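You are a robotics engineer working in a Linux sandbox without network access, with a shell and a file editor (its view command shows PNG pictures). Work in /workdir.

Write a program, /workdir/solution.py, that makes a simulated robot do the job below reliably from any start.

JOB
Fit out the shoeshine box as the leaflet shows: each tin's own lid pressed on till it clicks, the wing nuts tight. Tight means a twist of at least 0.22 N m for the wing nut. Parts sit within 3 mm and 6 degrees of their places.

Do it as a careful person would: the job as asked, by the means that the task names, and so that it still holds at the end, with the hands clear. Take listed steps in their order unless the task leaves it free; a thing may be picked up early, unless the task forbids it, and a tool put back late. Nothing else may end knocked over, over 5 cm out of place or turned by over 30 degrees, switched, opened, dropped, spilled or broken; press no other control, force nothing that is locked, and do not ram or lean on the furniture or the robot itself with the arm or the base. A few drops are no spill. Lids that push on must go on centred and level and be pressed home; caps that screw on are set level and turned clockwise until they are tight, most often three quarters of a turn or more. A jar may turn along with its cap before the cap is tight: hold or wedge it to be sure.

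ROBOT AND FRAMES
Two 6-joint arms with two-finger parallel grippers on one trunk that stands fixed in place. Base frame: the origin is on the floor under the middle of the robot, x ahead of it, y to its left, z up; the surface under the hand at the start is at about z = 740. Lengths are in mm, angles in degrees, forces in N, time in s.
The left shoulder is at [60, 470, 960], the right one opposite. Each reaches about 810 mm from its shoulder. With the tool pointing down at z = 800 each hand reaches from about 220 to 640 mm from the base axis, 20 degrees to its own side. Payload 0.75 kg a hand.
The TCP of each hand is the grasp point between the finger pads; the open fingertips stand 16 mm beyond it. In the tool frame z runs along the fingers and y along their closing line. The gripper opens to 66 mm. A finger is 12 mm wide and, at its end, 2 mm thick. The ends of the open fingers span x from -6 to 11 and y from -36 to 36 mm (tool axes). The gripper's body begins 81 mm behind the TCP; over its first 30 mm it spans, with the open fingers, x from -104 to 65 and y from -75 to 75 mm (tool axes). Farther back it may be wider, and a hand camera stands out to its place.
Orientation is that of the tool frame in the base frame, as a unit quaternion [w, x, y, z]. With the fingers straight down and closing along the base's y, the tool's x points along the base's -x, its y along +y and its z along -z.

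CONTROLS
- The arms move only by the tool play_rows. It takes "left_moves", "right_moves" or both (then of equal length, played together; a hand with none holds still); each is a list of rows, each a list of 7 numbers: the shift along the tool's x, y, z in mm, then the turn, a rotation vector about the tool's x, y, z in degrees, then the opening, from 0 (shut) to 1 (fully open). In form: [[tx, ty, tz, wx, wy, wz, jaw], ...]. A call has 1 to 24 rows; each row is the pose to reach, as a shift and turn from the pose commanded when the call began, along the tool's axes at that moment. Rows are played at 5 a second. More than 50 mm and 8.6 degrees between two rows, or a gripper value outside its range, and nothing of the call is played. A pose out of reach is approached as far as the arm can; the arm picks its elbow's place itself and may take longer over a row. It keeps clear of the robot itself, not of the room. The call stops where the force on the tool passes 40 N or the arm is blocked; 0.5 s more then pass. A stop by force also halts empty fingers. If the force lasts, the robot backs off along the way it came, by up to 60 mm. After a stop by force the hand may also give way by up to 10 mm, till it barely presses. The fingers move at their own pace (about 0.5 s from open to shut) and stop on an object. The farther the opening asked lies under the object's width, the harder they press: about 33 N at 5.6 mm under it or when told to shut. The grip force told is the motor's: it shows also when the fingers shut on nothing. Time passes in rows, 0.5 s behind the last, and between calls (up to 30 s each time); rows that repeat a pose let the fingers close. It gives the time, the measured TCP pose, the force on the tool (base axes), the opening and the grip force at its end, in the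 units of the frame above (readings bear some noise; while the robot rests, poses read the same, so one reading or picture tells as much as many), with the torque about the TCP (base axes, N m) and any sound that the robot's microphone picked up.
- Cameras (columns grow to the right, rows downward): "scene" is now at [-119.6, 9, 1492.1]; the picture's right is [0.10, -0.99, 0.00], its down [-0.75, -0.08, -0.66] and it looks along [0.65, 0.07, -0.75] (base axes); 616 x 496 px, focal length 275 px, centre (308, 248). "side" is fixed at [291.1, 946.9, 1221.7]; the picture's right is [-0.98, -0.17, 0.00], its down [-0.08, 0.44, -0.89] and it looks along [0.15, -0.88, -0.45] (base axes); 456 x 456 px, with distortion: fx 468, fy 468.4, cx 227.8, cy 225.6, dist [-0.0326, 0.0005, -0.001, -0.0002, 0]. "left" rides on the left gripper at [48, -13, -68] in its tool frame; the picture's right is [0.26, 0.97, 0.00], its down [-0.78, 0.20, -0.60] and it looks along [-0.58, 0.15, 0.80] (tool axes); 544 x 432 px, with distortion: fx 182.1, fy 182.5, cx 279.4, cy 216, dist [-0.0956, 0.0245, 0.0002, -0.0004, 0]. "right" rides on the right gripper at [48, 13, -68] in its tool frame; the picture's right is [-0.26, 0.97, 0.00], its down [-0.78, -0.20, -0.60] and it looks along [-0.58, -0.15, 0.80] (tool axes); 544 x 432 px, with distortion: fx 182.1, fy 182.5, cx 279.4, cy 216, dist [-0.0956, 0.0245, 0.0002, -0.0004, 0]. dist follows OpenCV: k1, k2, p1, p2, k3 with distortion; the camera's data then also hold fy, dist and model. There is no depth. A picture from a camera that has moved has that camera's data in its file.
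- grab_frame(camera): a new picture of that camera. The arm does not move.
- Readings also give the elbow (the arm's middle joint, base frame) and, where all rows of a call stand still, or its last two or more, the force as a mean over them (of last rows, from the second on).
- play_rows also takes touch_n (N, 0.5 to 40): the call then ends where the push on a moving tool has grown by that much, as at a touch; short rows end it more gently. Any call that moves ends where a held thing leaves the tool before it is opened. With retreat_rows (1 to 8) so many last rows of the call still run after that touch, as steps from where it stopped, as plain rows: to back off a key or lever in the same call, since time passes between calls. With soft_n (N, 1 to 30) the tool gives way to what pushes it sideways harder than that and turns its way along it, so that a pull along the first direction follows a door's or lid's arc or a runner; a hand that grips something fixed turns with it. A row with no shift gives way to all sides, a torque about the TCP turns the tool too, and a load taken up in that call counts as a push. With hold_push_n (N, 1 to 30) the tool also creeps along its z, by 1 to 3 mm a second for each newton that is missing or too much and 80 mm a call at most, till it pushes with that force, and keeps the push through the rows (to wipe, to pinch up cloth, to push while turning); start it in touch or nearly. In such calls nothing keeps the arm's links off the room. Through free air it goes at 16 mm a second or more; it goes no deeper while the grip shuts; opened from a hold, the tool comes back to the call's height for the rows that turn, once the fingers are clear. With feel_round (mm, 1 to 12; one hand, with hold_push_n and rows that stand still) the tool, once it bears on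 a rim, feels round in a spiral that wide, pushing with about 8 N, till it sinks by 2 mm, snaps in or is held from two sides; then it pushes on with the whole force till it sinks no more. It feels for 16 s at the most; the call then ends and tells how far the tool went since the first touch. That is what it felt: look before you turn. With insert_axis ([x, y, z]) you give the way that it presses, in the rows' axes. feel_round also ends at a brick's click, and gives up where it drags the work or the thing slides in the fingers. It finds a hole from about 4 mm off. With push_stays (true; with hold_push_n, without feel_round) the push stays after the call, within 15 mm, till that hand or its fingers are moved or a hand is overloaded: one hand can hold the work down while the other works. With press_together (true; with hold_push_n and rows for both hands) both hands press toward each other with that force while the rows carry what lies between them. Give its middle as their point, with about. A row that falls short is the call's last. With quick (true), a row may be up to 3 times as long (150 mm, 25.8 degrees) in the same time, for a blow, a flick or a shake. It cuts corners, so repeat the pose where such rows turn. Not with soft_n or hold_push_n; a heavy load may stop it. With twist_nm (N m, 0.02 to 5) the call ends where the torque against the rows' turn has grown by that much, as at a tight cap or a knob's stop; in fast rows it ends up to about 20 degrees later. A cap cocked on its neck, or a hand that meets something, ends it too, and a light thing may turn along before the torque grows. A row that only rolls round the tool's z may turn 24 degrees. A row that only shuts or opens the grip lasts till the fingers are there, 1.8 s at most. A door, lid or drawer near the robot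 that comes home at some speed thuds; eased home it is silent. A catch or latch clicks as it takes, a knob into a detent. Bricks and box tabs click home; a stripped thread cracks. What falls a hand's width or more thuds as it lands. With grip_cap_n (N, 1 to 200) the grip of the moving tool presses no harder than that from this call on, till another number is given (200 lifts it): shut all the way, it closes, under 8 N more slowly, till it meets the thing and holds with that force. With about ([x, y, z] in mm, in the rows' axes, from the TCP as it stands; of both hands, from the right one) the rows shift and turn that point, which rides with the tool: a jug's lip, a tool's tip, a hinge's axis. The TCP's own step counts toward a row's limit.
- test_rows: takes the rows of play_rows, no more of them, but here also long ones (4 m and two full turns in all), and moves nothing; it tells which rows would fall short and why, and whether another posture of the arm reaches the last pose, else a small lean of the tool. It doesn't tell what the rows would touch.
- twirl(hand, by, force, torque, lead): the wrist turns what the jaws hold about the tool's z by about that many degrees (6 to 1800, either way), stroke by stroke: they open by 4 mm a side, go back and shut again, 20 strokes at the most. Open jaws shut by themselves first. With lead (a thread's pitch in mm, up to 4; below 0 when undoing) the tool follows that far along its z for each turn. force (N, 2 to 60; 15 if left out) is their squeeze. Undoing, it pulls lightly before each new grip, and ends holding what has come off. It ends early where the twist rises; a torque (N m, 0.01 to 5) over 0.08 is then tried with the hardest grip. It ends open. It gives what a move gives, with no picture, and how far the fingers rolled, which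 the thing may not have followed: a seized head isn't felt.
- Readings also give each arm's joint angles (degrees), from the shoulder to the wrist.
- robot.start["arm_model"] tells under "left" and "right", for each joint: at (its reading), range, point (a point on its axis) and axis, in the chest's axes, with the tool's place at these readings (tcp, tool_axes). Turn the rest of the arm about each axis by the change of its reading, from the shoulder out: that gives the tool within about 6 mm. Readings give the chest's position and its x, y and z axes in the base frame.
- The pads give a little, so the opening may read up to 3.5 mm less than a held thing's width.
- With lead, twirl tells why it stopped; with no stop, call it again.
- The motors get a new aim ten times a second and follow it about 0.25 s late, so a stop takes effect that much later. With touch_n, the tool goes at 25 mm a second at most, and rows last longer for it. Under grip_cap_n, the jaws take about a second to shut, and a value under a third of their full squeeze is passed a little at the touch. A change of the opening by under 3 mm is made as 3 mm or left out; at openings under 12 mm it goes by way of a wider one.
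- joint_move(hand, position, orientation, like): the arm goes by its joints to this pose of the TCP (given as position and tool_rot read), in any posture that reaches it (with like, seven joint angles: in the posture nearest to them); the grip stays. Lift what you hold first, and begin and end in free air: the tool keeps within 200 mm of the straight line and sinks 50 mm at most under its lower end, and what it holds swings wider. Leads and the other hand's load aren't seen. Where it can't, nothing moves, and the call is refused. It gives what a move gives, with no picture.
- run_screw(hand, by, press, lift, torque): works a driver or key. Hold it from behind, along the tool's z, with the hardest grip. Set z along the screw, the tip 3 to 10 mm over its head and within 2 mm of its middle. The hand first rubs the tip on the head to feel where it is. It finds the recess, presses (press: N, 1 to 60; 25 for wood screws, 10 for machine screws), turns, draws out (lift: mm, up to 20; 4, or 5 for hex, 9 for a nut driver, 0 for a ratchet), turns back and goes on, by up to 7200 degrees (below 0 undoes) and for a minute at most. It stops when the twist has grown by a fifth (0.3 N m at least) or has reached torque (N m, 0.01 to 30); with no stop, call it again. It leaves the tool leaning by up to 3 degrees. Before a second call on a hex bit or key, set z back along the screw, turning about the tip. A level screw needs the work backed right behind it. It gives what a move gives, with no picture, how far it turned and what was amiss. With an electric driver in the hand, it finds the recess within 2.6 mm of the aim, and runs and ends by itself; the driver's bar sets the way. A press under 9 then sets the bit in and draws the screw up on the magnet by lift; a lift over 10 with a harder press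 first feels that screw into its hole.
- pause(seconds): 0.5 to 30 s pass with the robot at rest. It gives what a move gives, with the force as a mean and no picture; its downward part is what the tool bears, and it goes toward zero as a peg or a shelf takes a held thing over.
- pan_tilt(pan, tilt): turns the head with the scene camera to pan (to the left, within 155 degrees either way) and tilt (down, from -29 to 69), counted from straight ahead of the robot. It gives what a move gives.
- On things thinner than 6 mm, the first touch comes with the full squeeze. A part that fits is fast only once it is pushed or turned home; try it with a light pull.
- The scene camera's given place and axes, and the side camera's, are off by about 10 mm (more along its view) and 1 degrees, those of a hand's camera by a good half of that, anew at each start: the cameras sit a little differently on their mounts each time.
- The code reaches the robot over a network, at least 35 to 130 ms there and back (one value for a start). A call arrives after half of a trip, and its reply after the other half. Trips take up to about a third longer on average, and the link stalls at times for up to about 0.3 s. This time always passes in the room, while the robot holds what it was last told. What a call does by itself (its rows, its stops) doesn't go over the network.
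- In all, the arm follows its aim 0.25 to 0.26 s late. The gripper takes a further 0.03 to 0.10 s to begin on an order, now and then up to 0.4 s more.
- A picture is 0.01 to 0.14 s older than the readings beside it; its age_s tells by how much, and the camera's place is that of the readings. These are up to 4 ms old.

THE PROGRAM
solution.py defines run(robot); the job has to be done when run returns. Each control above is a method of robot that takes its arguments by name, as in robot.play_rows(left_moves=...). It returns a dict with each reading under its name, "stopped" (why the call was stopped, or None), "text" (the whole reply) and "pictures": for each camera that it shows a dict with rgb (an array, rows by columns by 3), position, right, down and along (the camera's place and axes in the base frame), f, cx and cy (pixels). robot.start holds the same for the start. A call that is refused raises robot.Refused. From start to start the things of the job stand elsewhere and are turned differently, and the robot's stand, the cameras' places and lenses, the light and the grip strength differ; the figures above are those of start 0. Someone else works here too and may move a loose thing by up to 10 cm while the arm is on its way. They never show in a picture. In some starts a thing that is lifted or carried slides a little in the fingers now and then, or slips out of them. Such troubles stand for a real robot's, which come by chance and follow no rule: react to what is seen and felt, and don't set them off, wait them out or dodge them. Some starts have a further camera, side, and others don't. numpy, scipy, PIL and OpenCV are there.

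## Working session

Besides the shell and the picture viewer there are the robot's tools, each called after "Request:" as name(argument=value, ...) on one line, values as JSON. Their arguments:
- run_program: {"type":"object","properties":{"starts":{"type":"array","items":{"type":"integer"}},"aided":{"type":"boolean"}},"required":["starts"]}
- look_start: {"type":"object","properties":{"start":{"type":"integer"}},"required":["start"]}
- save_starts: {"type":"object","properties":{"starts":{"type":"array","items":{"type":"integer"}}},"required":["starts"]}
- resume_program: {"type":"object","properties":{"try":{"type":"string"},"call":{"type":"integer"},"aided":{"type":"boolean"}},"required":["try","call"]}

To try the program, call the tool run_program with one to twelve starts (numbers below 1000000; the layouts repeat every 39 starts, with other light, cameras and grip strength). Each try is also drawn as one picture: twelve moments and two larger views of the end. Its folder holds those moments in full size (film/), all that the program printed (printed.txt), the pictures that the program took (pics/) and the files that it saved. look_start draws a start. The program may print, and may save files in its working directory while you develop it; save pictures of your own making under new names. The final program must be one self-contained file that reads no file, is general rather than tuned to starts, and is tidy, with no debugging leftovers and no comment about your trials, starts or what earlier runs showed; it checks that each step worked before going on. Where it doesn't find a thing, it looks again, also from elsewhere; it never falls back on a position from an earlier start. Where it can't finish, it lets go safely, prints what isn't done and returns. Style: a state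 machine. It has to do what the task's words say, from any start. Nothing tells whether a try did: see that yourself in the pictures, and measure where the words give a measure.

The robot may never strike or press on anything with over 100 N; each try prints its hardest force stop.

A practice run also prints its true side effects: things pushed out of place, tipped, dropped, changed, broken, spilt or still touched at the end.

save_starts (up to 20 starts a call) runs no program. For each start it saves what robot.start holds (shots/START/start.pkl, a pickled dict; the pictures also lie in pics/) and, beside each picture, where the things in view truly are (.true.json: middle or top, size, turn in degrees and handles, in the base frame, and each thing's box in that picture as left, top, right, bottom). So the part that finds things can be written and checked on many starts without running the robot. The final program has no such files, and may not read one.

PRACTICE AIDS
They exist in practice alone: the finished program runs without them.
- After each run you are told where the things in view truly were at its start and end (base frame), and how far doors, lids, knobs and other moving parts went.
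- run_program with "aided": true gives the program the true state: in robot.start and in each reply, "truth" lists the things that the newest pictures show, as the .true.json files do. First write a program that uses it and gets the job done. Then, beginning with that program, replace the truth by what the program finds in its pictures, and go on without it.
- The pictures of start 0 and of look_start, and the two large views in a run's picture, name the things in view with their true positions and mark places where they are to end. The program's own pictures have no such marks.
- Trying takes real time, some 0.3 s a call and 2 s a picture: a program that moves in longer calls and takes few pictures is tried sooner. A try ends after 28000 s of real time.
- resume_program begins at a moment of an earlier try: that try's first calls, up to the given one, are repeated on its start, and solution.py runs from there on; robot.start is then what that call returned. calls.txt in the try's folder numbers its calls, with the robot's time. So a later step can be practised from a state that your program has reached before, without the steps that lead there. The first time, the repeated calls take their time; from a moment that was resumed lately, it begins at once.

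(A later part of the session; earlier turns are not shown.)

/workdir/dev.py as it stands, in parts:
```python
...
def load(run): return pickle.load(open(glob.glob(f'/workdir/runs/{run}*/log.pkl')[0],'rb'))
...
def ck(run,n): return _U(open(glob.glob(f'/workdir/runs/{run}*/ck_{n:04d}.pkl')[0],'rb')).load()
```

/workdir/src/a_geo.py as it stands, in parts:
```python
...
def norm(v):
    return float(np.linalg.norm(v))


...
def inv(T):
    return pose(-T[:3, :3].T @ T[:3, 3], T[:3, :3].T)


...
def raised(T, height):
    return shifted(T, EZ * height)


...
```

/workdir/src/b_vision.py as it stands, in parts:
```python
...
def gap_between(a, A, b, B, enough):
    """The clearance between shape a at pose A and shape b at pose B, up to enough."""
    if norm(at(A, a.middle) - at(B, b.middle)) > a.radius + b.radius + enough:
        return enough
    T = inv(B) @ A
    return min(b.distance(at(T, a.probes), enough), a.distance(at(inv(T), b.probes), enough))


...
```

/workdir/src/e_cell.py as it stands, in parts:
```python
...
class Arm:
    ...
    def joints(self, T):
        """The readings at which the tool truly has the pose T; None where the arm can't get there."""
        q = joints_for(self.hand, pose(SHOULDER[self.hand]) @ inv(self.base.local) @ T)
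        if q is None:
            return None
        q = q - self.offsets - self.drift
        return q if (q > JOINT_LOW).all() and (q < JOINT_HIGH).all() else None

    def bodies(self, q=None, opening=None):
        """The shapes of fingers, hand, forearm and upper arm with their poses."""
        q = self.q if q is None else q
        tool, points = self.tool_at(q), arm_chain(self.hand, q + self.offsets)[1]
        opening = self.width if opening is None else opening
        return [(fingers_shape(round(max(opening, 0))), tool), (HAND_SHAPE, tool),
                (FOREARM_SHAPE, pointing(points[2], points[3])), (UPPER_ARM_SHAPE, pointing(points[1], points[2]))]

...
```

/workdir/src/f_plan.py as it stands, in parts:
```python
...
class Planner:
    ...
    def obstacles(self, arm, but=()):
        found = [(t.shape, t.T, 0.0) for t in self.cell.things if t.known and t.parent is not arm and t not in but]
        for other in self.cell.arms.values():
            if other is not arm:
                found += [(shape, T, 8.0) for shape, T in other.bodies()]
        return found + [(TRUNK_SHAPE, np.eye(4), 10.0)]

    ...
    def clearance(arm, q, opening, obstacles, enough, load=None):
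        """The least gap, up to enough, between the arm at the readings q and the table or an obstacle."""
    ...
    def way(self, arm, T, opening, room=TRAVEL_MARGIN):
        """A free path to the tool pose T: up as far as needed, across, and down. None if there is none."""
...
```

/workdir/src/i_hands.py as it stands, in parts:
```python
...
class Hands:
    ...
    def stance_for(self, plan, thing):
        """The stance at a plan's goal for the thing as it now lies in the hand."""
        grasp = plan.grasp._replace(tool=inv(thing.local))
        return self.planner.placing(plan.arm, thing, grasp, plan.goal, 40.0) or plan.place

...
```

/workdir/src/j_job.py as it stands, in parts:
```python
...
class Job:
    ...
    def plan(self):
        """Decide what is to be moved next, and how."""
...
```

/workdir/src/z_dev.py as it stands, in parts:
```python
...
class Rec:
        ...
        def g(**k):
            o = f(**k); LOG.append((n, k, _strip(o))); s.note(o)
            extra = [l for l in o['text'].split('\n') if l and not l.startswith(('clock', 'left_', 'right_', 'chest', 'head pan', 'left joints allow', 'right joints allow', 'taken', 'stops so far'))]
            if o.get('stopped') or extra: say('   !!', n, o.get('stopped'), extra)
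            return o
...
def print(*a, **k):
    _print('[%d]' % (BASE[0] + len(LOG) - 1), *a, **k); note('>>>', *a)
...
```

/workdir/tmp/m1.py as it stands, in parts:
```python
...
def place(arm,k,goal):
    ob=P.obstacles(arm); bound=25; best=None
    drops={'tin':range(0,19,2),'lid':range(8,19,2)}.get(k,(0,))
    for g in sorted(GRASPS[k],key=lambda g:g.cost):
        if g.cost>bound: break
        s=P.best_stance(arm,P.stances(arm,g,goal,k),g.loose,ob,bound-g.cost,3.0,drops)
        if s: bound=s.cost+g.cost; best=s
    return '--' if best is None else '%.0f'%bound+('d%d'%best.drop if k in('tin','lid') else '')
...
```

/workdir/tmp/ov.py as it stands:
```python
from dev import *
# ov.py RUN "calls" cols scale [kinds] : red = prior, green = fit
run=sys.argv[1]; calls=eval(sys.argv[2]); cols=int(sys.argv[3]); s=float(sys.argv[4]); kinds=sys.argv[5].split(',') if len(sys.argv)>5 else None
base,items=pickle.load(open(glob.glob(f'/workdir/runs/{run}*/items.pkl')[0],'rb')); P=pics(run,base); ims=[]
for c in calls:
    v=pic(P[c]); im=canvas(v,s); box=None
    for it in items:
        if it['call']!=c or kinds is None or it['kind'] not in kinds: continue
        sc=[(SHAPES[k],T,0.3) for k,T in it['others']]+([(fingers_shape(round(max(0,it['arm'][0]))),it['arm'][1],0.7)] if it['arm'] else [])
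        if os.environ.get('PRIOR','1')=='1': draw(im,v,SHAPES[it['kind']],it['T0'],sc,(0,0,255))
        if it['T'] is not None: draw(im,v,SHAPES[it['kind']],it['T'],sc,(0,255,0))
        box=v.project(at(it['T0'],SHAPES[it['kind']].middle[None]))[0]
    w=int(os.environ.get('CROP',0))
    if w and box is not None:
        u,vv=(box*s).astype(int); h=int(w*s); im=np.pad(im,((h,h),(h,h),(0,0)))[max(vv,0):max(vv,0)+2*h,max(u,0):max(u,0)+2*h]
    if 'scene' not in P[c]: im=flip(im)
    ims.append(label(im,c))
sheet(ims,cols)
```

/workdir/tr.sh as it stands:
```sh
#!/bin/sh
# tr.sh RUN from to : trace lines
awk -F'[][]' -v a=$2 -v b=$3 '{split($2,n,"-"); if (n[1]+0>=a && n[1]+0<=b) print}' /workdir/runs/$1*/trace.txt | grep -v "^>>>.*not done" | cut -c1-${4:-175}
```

```bash
cd /workdir && ./tr.sh 036_start129 415 450 150; echo; ./tr.sh 036_start130 254 262 150;  ./tr.sh 036_start130 512 520 150; ./tr.sh 036_start130 580 600 150; grep -h tighten runs/036*/trace.txt; grep -h "verify" runs/036*/trace.txt | awk 'NF>13' | cut -c1-120
```

```text
[416]   look box 0.88/242 dauber 0.73/52 d (-0.1 -0.1 0.1 0.1 -0.1 0.0) seat (1.8 0.7 39.8) tilt 0.4 w20.7
[418]   look box 0.87/219 dauber 0.73/52 d (-0.2 -0.1 -0.1 -0.1 0.2 0.0) seat (1.2 0.3 19.6) tilt 0.4 w20.7
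[420]   look box 0.86/206 dauber 0.73/52 d (0.0 -0.1 0.1 -0.1 -0.1 0.0) seat (-0.6 0.4 12.9) tilt 0.2 w20.7
[428]   look box 0.86/184 dauber 0.70/45 d (0.1 0.1 -0.1 0.1 0.1 0.0) seat (0.4 0.8 2.2) tilt 0.1 w20.7
[432]   look box 0.88/237 d (0.1 -0.0 -0.0 0.0 0.0 0.1)  w44.9
[434]   look box 0.77/334 d (-0.1 0.2 0.0 -0.0 -0.0 0.0)  w65.5
[437]   look box 0.81/355 d (0.1 -0.1 -0.0 -0.0 0.0 0.0)  w65.5
[437]   verify dauber 0.64 0.99 0.56 0.95 0.51 0.98 d (0.2 -0.7 0.1 -9.4 1.7 -0.0)
== [431-437] t677 cpu1 VERIFY -> CHECK (0.7 0.1 9.6) true in box (-19.1 45.8 3.0) tilt 10
== [437-437] t677 cpu0 CHECK -> RECOVER 
== [437-439] t680 cpu0 RECOVER -> LOOK_OVER 
== [439-442] t686 cpu0 LOOK_OVER -> PLAN 
== [442-442] t686 cpu0 PLAN -> APPROACH dauber at (454.8 35.0 745.1) -> box left cost 0.9 lean 20 drop 0
[445]   look box 0.80/281 dauber 0.73/45 d (-0.3 -0.1 -0.0 0.0 -0.0 -0.0) seat (-0.1 -0.7 0.1) tilt 9.5 w43.3
== [442-445] t693 cpu0 APPROACH -> PICK 
[447]   look dauber 0.76/47 d (-0.1 -0.1 -0.0 -0.0 -0.0 0.0) seat (-0.2 -0.8 0.1) tilt 9.6 w43.3
== [445-453] t700 cpu0 PICK -> INSERT 

[254]   look box - bar 0.94/80 tin 0.72/99 d (0.4 0.4 -0.0 -0.0 0.0 -0.0)  w66.0
[256]   look tin 0.74/98 d (0.2 0.2 -0.0 0.0 0.0 -0.0)  w66.0
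[260]    !! play_rows stopped in row 6 (left hand): the held thing left the tool; the commanded pose is now the measured one ['stopped in row 6 (left 
== [254-260] t433 cpu0 PICK -> RECOVER 
== [260-262] t436 cpu0 RECOVER -> LOOK_OVER 
== [262-264] t440 cpu1 LOOK_OVER -> PLAN 
[513]   look bar 0.94/95 bottle 0.83/76 d (-0.2 0.3 0.0 -0.0 0.0 -0.0)  w47.7
[515]   look bottle 0.82/76 d (-0.3 0.2 0.0 -0.0 0.0 0.0)  w47.7
[519]    !! play_rows stopped in row 6 (left hand): the held thing left the tool; the commanded pose is now the measured one ['stopped in row 6 (left 
== [513-519] t802 cpu0 PICK -> RECOVER 
== [519-521] t805 cpu0 RECOVER -> LOOK_OVER 
== [580-580] t884 cpu2 PLAN -> APPROACH wing nut at (306.9 -209.9 740.0) -> (410.5 90.0 878.0) right cost 5.9 lean 30 drop 0
[582]   look box 0.73/9 bar - nut 0.72/50 d (-0.3 0.0 -0.0 0.0 -0.0 -0.2)  w30.3
== [580-582] t891 cpu0 APPROACH -> PICK 
[584]   look nut 0.80/55 d (-0.1 -0.0 -0.0 -0.0 0.0 -0.0)  w30.3
[590]   look nut 0.77/57 d (-0.1 0.9 0.3 -0.2 0.5 -0.6)  w15.9
== [582-590] t899 cpu0 PICK -> SET_DOWN 
== [590-590] t899 cpu5 SET_DOWN -> RECOVER (304.3 -210.9 768.8) 
== [590-591] t906 cpu0 RECOVER -> LOOK_OVER 
== [591-593] t910 cpu0 LOOK_OVER -> PLAN 
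== [593-593] t910 cpu0 PLAN -> SET_DOWN 
[595]   look box 0.86/54 bar - nut 0.82/58 d (-0.1 0.1 0.4 0.2 0.5 -0.1)  w15.9
[597]   look nut 0.83/58 d (-0.0 0.1 0.3 0.3 0.3 0.1)  w15.9
== [593-602] t921 cpu0 SET_DOWN -> LOOK_OVER (307.7 -193.9 740.0) 
[763]   tighten idle -0.04 from -0.00 to -0.48 in -10 deg True
[911]   tighten idle -0.03 from -0.04 to -0.50 in 14 deg True
[764]   tighten idle -0.06 from 0.03 to -0.34 in -7 deg True
[932]   tighten idle -0.03 from -0.00 to -0.50 in 10 deg True
[218]   verify tin 0.95 1.07 0.91 1.01 0.93 1.01 d (-0.7 -1.0 0.5 -2.6 0.9 -0.0)
[437]   verify dauber 0.64 0.99 0.56 0.95 0.51 0.98 d (0.2 -0.7 0.1 -9.4 1.7 -0.0)
[220]   verify tin 0.99 1.11 1.02 1.08 1.02 1.06 d (-0.2 -0.3 0.1 -0.2 -0.1 -0.0)
```

```bash
cd /workdir && ./tr.sh 036_start131 98 112 150; echo; ./tr.sh 036_start131 545 620 130 | head -24; echo; ./tr.sh 036_start131 755 775 150
```

```text
[98]   look box 0.80/116 bar 0.93/123 d (-0.1 0.1 0.0 0.0 -0.0 -0.0)  w66.0
[100]   look bar 0.92/126 d (0.0 -0.1 0.0 0.0 0.0 -0.0)  w66.0
[104]   look bar 0.86/99 d (0.7 -0.1 -0.2 0.2 -0.0 0.2)  w53.4
== [98-104] t187 cpu0 PICK -> SET_DOWN 
[105]    !! play_rows stopped in row 6 (left hand): the held thing left the tool; the commanded pose is now the measured one ['stopped in row 6 (left 
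== [104-105] t189 cpu0 SET_DOWN -> RECOVER (361.8 -3.4 881.5) true in box (-2.5 -145.1 0.0) tilt 0
== [105-107] t192 cpu0 RECOVER -> LOOK_OVER 
[109]   refind [('footrest bar', '(364.9 -4.8)')]
== [107-109] t197 cpu1 LOOK_OVER -> PLAN 
== [109-109] t197 cpu1 PLAN -> APPROACH footrest bar at (364.9 -4.8 740.0) -> (695.0 525.0 740.0) left cost 3.2 lean 20 drop 0
[112]   look box 0.75/200 bar 0.84/99 d (-0.3 -0.3 0.0 0.0 0.0 -0.0)  w66.0
== [109-112] t207 cpu1 APPROACH -> PICK 
== [112-122] t216 cpu0 PICK -> SET_DOWN 

[549]   look box 0.83/130 dauber 0.66/35 d (0.1 -0.1 0.4 -0.1 -0.3 0.0) seat (0.6 1.6 5.7) tilt 0.6 w20.4
[551]   look box 0.86/137 dauber 0.68/37 d (0.1 -0.0 0.1 -0.0 -0.1 0.0) seat (0.2 1.0 9.9) tilt 0.5 w20.4
[558]   look box 0.85/131 dauber 0.65/35 d (-0.0 -0.1 0.1 -0.1 0.1 0.0) seat (-0.2 0.3 6.2) tilt 0.3 w20.4
[560]   look box 0.89/140 dauber 0.68/39 d (-0.0 -0.1 -0.0 -0.1 -0.0 0.0) seat (-0.2 -0.3 12.4) tilt 0.4 w20.4
[567]   look box 0.83/129 dauber 0.65/35 d (0.2 -0.1 0.0 -0.0 0.2 0.0) seat (-0.8 1.8 6.1) tilt 0.3 w20.4
[569]   look box 0.87/133 dauber 0.67/37 d (0.1 -0.1 -0.0 -0.1 -0.1 0.0) seat (0.5 0.9 9.6) tilt 0.2 w20.4
[576]   look box 0.83/130 dauber 0.67/35 d (0.1 -0.1 0.2 -0.1 -0.0 0.0) seat (-0.5 2.9 6.2) tilt 0.4 w20.1
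[578]   look box 0.88/144 dauber 0.65/39 d (0.3 -0.0 -0.0 0.0 0.1 0.0) seat (0.4 2.8 11.2) tilt 0.3 w20.1
[584]   look box 0.83/118 dauber 0.74/33W d (-5.0 -0.1 -0.4 0.1 5.8 -0.0) seat (-0.5 -5.3 5.9) tilt 5.7 w20.1
[586]   look box 0.87/137 dauber 0.75/35 d (-0.7 0.2 -0.1 0.1 0.2 0.0) seat (-0.7 -6.6 10.2) tilt 6.1 w20.1
[593]   look box 0.75/108 dauber 0.67/31 d (-0.6 0.1 -0.0 -0.1 0.3 -0.0) seat (-0.2 0.6 5.8) tilt 0.4 w20.1
[595]   look box 0.82/114 dauber 0.69/35 d (-0.6 0.1 -0.1 -0.0 0.3 0.0) seat (0.3 -0.2 12.3) tilt 0.6 w20.1
[602]   look box 0.77/109 dauber 0.64/31 d (-0.3 -0.0 0.2 0.1 0.6 0.0) seat (-0.8 2.4 5.8) tilt 0.2 w20.1
== [603-604] t890 cpu0 RECOVER -> LOOK_OVER 
== [604-607] t899 cpu0 LOOK_OVER -> PLAN 
== [607-607] t899 cpu0 PLAN -> INSERT 
[610]   look box 0.88/173 dauber 0.72/45 d (-0.4 0.5 -1.1 0.1 1.1 0.0) seat (-1.8 -0.1 44.5) tilt 1.0 w20.1
[612]   look box 0.83/116 dauber 0.74/36 d (-0.1 -0.0 -0.1 -0.0 0.1 0.0) seat (3.8 2.0 15.8) tilt 0.3 w20.1
[614]   look box 0.80/111 dauber 0.70/34 d (-0.0 0.0 0.0 -0.0 -0.2 0.0) seat (-1.1 1.4 12.6) tilt 0.3 w20.1
== [607-696] t984 cpu7 INSERT -> VERIFY 

== [756-756] t1068 cpu0 PLAN -> APPROACH footrest bar at (696.3 525.2 740.0) -> box left cost 1.3 lean 25 drop 0
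[758]   look bar 0.83/96 d (-0.2 0.1 0.0 0.0 0.0 -0.0)  w66.0
== [756-758] t1072 cpu0 APPROACH -> PICK 
[760]   look bar 0.80/94 d (-0.2 0.1 -0.0 0.0 0.0 0.0)  w66.0
[765]   look bar 0.76/90 d (0.1 0.8 0.5 -0.2 -0.4 -0.1)  w53.4
== [758-765] t1080 cpu0 PICK -> INSERT 
[767]   look box - bar 0.74/89 d (-0.0 0.0 -0.0 0.1 -0.0 0.0) seat (-1.8 -5.0 48.0) tilt 0.8 w53.4
== [765-767] t1085 cpu0 INSERT -> RECOVER 
== [767-768] t1087 cpu0 RECOVER -> LOOK_OVER 
== [768-770] t1092 cpu0 LOOK_OVER -> PLAN 
== [770-770] t1092 cpu0 PLAN -> INSERT 
[772]   look box - bar 0.73/90 d (-0.0 0.0 -0.0 0.1 0.0 0.0) seat (-4.5 -1.5 49.4) tilt 0.6 w53.4
== [770-772] t1098 cpu0 INSERT -> RECOVER 
== [772-773] t1100 cpu0 RECOVER -> LOOK_OVER 
== [773-775] t1105 cpu0 LOOK_OVER -> PLAN 
== [775-775] t1105 cpu0 PLAN -> SET_DOWN 
== [775-784] t1117 cpu1 SET_DOWN -> LOOK_OVER (607.0 525.5 740.0) true [604.0, 525.0, 748.0] yaw 20.0 tilt 0
```

```bash
cd /workdir && cat tmp/tw.py | head -12; ./py tmp/tw.py 036_start130 748 766 | cut -c1-100; PRIOR=0 CROP=110 ./py tmp/ov.py 036_start131 "[549,558,567,576,593,602]" 3 2 box,dauber; cp tmp/a.png tmp/b.png; PRIOR=0 ./py tmp/ov.py 036_start131 "[767,801]" 2 1 box,bar;  ./py -c "
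import cv2,numpy as np
a=cv2.imread('tmp/a.png');b=cv2.imread('tmp/b.png');w=max(a.shape[1],b.shape[1])
cv2.imwrite('tmp/a.png',np.vstack([np.pad(x,((0,0),(0,w-x.shape[1]),(0,0))) for x in (b,a)]))"
```

```text
from dev import *
L=load(sys.argv[1]); base=int(sys.argv[4]) if len(sys.argv)>4 else 0
for i in range(int(sys.argv[2]),int(sys.argv[3])+1):
    n,k,o=L[i-base]
    for h in [h for h in('left','right') if h+'_moves' in k]:
        r=np.array(k[h+'_moves']); w,x,y,z=o[h+'_tool_rot']; R=Rotation.from_quat([x,y,z,w]).as_matrix()
        print(i,h[0],len(r),'wz %.1f'%r[-1][5],'q5 %.1f'%o[h+'_joint angles'][-1],'tw %.2f'%(R[:,2]@o[h+'_wrist_torque']),'w',o[h+'_gripper_width'],'gf',o[h+'_grip_force'],'z',o[h+'_position'][2],{a:b for a,b in k.items() if 'moves' not in a and a not in('insert_axis','about')} or '',(o['stopped'] or '')[:60],o.get('heard',''))
748 l 1 wz 0.0 q5 44.1 tw -0.03 w 19.5 gf 0.0 z 901.3   
749 l 21 wz 204.1 q5 -159.4 tw -0.07 w 19.8 gf 0.4 z 901.9 {'twist_nm': 0.15}  
750 l 1 wz -8.0 q5 -152.1 tw -0.00 w 19.5 gf 0.0 z 901.8   
751 l 1 wz 0.1 q5 -152.1 tw -0.01 w 50.4 gf 0.0 z 902.0   
752 l 10 wz -195.5 q5 42.9 tw -0.02 w 50.4 gf 0.0 z 902.5   
754 l 1 wz 2.2 q5 41.9 tw -0.02 w 50.4 gf 0.1 z 897.5   
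755 l 1 wz 0.4 q5 41.3 tw -0.05 w 50.4 gf 0.0 z 898.6   
756 l 1 wz 0.0 q5 41.4 tw 0.00 w 19.5 gf 0.0 z 899.8   
757 l 21 wz 201.4 q5 -72.8 tw 0.03 w 19.8 gf 0.3 z 900.1 {'twist_nm': 0.15} stopped in row 13 (left 
758 l 1 wz 2.5 q5 -74.6 tw -0.10 w 20.1 gf 0.9 z 900.0   
759 l 1 wz 2.5 q5 -75.5 tw -0.31 w 20.4 gf 2.3 z 900.0   
760 l 1 wz 1.0 q5 -76.2 tw -0.38 w 20.4 gf 2.1 z 900.0   
761 l 1 wz 1.0 q5 -77.6 tw -0.31 w 20.7 gf 3.4 z 900.1   
762 l 1 wz 1.0 q5 -78.1 tw -0.38 w 20.7 gf 3.2 z 900.1   
763 l 1 wz 1.0 q5 -79.4 tw -0.32 w 20.7 gf 3.4 z 900.1   
764 l 1 wz 1.0 q5 -80.1 tw -0.34 w 20.7 gf 3.2 z 900.1   
765 l 1 wz -8.0 q5 -75.1 tw -0.00 w 19.5 gf 0.0 z 900.1  stopped in row 1 (left hand): the held thin
766 l 1 wz 0.0 q5 -75.1 tw 0.02 w 50.4 gf 0.2 z 899.9   
```

View /workdir/tmp/a.png

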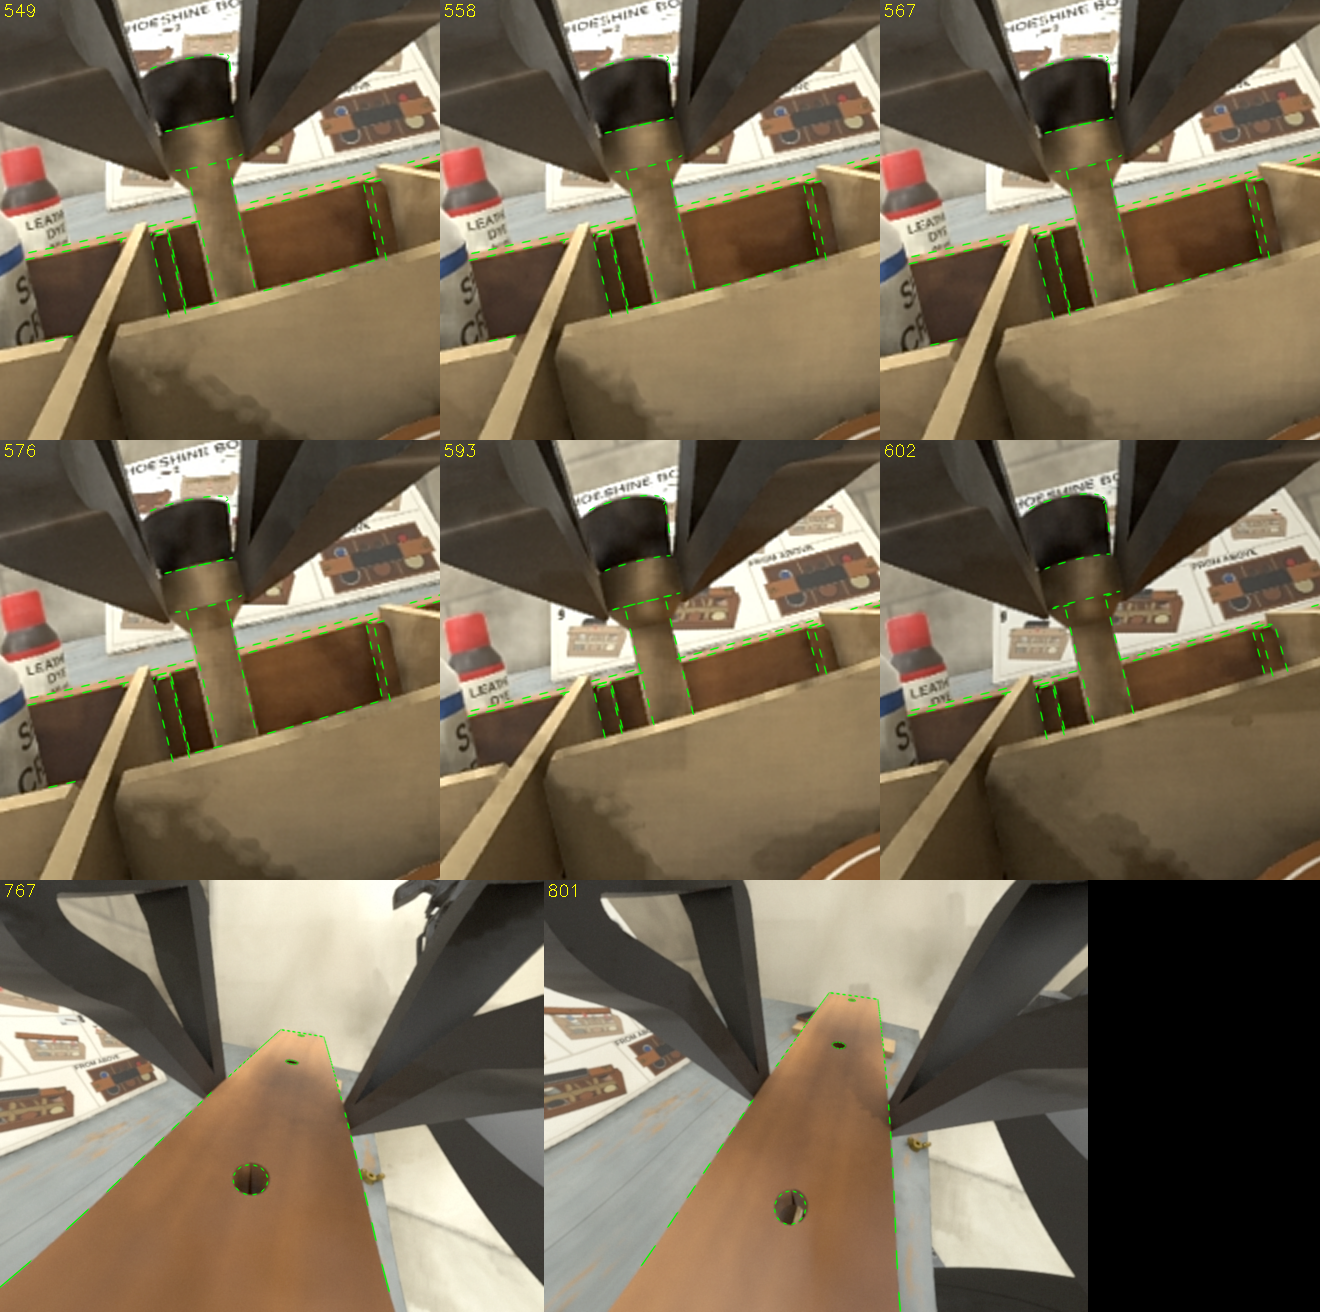

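```bash
cd /workdir && ./tr.sh 036_start130 745 775 140; ./py - <<'E'
from dev import *
L=load('036_start130')
for i in (735,744,753,768,771,774):
    for j in range(i,i+3):
        t=[t for t in L[j][2].get('truth',[]) if 'box' in t['name']]
        if L[j][0]=='grab_frame' and t: print(j,t[0]['centre'],t[0]['yaw']); break
E
./py tmp/tw.py 036_start130 924 934 | cut -c1-60; ./py tmp/tw.py 036_start129 753 764 | cut -c1-60; ./tr.sh 036_start131 675 700 140
for r in runs/03[356]*; do awk '/PICK -> INSERT/{p=1} /== .*INSERT ->/{split($2,a,"[][-]"); if(k=="dauber") printf "%d ", a[3]-a[2]} /APPROACH dauber.*box/{k="dauber"; next} /PLAN -> APPROACH/{k=""}' $r/trace.txt; done; echo
```

```text
[746]   look box 0.84/155 bar 0.71/87 nut 0.66/53 d (0.0 0.1 0.0 -0.1 0.0 -11.2) seat (0.0 0.2 1.6) tilt 0.1 w50.4
[753]   look box 0.82/152 bar 0.77/89 nut 0.81/47 d (0.0 0.0 -0.0 -0.0 -0.0 -14.0) seat (0.1 0.2 1.1) tilt 0.1 w50.4
[757]    !! play_rows stopped in row 13 (left hand): the torque grew by the amount asked; the commanded pose is now the measured one ['stopp
[764]   tighten idle -0.06 from 0.03 to -0.34 in -7 deg True
[765]    !! play_rows stopped in row 1 (left hand): the held thing left the tool; the commanded pose is now the measured one ['stopped in ro
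[768]   look box 0.83/214 bar 0.83/70 nut 0.84/35 d (0.1 -0.2 -0.3 -0.0 0.0 -8.0) seat (-0.1 0.4 0.5) tilt 0.1 w50.4
== [768-770] t1181 cpu0 LOOK_OVER -> PLAN 
== [770-770] t1181 cpu0 PLAN -> APPROACH wing nut at (680.7 -265.3 740.0) -> (590.0 -570.0 740.0) right cost 7.1 lean 35 drop 0
[772]   look nut 0.87/51 d (0.1 0.1 0.0 0.0 -0.0 1.7)  w30.9
== [770-772] t1187 cpu0 APPROACH -> PICK 
[774]   look nut 0.85/56 d (0.0 0.1 0.0 0.0 -0.0 0.1)  w30.9
== [772-779] t1193 cpu0 PICK -> SET_DOWN 
746 [422.0, 22.0, 815.0] -82.0
753 [422.0, 22.0, 815.0] -82.0
768 [422.0, 22.0, 815.0] -82.0
772 [422.0, 22.0, 815.0] -82.0
774 [422.0, 22.0, 815.0] -82.0
924 r 1 wz 2.5 q5 75.7 tw -0.28 w 20.7 gf 2.2 z 899.2   
925 r 1 wz 1.0 q5 76.3 tw -0.34 w 20.7 gf 2.8 z 899.2   
926 r 1 wz 1.0 q5 77.3 tw -0.32 w 20.7 gf 3.3 z 899.2   
927 r 1 wz 1.0 q5 78.1 tw -0.32 w 21.0 gf 4.1 z 899.2   
928 r 1 wz 1.0 q5 79.1 tw -0.37 w 21.0 gf 3.6 z 899.2   
929 r 1 wz 1.0 q5 80.1 tw -0.43 w 21.0 gf 3.7 z 899.2   
930 r 1 wz 1.0 q5 80.9 tw -0.44 w 21.0 gf 3.5 z 899.2   
931 r 1 wz 1.0 q5 81.6 tw -0.43 w 21.0 gf 3.8 z 899.2   
932 r 1 wz 1.0 q5 82.7 tw -0.50 w 21.0 gf 4.1 z 899.2   
933 r 1 wz -8.0 q5 77.7 tw -0.00 w 19.5 gf 0.7 z 899.2  stop
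934 r 1 wz 0.0 q5 77.7 tw 0.01 w 49.5 gf 0.1 z 899.1   
753 l 21 wz 200.0 q5 -81.1 tw -0.00 w 19.9 gf 0.8 z 903.0 {'
754 l 1 wz 2.5 q5 -82.6 tw -0.13 w 20.3 gf 1.9 z 902.9   
755 l 1 wz 2.5 q5 -84.4 tw -0.25 w 21.1 gf 4.8 z 903.0   
756 l 1 wz 1.0 q5 -84.9 tw -0.33 w 21.1 gf 5.2 z 903.0   
757 l 1 wz 1.0 q5 -85.9 tw -0.29 w 21.4 gf 5.8 z 903.1   
758 l 1 wz 1.0 q5 -86.6 tw -0.40 w 21.4 gf 6.2 z 903.1   
759 l 1 wz 1.0 q5 -87.6 tw -0.41 w 21.4 gf 6.4 z 903.1   
760 l 1 wz 1.0 q5 -88.4 tw -0.44 w 21.4 gf 5.7 z 903.0   
761 l 1 wz 1.0 q5 -89.8 tw -0.43 w 21.4 gf 6.8 z 903.0   
762 l 1 wz 1.0 q5 -90.5 tw -0.45 w 21.8 gf 6.6 z 903.0   
763 l 1 wz 1.0 q5 -91.3 tw -0.48 w 21.8 gf 7.9 z 903.1   
764 l 1 wz -8.0 q5 -86.3 tw 0.02 w 19.9 gf 0.2 z 903.0   
[675]   look box 0.68/97 dauber 0.74/28 d (-0.2 0.1 0.0 0.1 0.2 -0.0) seat (-3.2 0.7 5.7) tilt 0.3 w20.1
[677]   look box 0.69/98 dauber 0.76/28 d (-0.1 0.0 -0.0 0.1 0.1 -0.0) seat (-3.0 -0.7 7.4) tilt 0.4 w20.1
[684]   look box 0.71/97 dauber 0.74/28 d (-0.2 0.1 -0.0 0.0 0.1 -0.0) seat (-0.6 -0.4 5.5) tilt 0.1 w20.1
[686]   look box 0.77/103 dauber 0.73/29 d (-0.3 0.0 -0.1 0.1 0.2 -0.0) seat (-0.6 -1.0 10.5) tilt 0.3 w20.1
[693]   look box 0.75/84 dauber 0.75/24 d (-0.1 0.0 0.0 -0.0 0.2 -0.0) seat (0.2 1.9 -0.5) tilt 0.3 w20.1
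[697]   look box 0.90/150 d (0.0 -0.1 0.0 -0.0 0.0 -0.0)  w30.9
[697]   verify dauber 0.85 0.92 d (0.1 -1.3 -0.5 0.4 0.1 -0.0)
== [696-697] t984 cpu0 VERIFY -> CHECK (1.3 -0.5 0.4) true in box (-21.2 38.8 5.0) tilt 0
== [697-697] t984 cpu0 CHECK -> LOOK_OVER 
== [697-700] t994 cpu0 LOOK_OVER -> PLAN 
== [700-700] t994 cpu0 PLAN -> APPROACH dauber at (518.5 -469.8 740.0) -> box right cost 1.3 lean 25 drop 0
== [700-702] t998 cpu0 APPROACH -> PICK 
18 48 18 19 36 28 18 101 45 19 14 18 17 60 19 109 101 18 17 17 63 17 26 108 89 17 
```

```bash
cd /workdir && ./py - <<'E'
from dev import *
job=ck('036_start130',590); plan=job.leg; th=job.thing; arm=plan.arm; P=job.planner
st=job.hands.stance_for(plan,th); place=plan.goal.T@st.twin
print(st.cost,plan.place.cost,st is plan.place)
for h in (0,30):
    T=raised(place,h)@inv(th.local); q=arm.joints(T); print(q,T[:3,2],q is not None and P.clearance(arm,q,arm.width,P.obstacles(arm),30,th))
print(arm.q,P.clearance(arm,arm.q,arm.width,P.obstacles(arm),30,th))
for k in range(3):
    t=time.time(); w=P.way(arm,T,arm.width); print(w and len(w),time.time()-t)
for t in job.things:
    if t.known and norm((t.T-th.T)[:2,3])<200: print(t.name,t.T[:3,3],[round(gap_between(s,B,t.shape,t.T,50),1) for s,B in arm.bodies()])
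E
```

```text
5.868468121312319 3.8661952928545915 False
[  63.23   48.93   49.79  -16.83   54.82 -142.34] [ 0.4   0.28 -0.87] -0.0182760929720569
[  63.23   47.9    45.96  -16.03   59.5  -143.86] [ 0.4   0.28 -0.87] 26.366389917997324
[40.59 38.15 94.68 11.3  74.67 23.42] 1.3149493235393095
None 5.531504154205322
None 5.4356043338775635
None 5.651069402694702
foot pad [ 344.96 -327.35  744.14] [26.1, 50, 50, 50]
neutral tin [398.3  -77.72 744.95] [50, 50, 50, 50]
neutral lid [398.6  -79.28 758.75] [50, 46.9, 50, 50]
wing nut [ 304.28 -210.86  768.76] [-0.3, 50, 50, 50]
```

```bash
cd /workdir && ./py - <<'E'
from dev import *
job=ck('036_start130',590); plan=job.leg; th=job.thing; arm=plan.arm; P=job.planner
for h in (-30,0,10,20,40,60,80,100):
    q=arm.joints(raised(arm.T,h)); g={t.kind:[round(gap_between(s,B,t.shape,t.T,50),1) for s,B in arm.bodies(q)] for t in job.things if t.known and t is not th}
    print(h,{k:v for k,v in g.items() if min(v)<20})
print(arm.T[:3,2],arm.T[:3,0])
E
```

```text
-30 {'box': [15.6, 13.4, 37.2, 50], 'bar': [50, 4.6, 24.8, 50], 'pad': [18.0, 26.9, 50, 50]}
0 {'box': [23.6, 14.1, 50, 50], 'bar': [50, 3.3, 38.9, 50]}
10 {'box': [28.6, 13.1, 50, 50], 'bar': [50, 1.7, 45.4, 50]}
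20 {'box': [34.0, 13.2, 50, 50], 'bar': [50, 0.4, 50, 50]}
40 {'box': [43.5, 14.4, 50, 50], 'bar': [50, 0.9, 50, 50]}
60 {'box': [50, 15.8, 50, 50], 'bar': [50, 2.6, 50, 50]}
80 {'box': [50, 16.8, 50, 50], 'bar': [50, 3.6, 50, 50]}
100 {'box': [50, 19.7, 50, 50], 'bar': [50, 17.7, 50, 50]}
[-0.49 -0.14 -0.86] [-0.83 -0.23  0.51]
```

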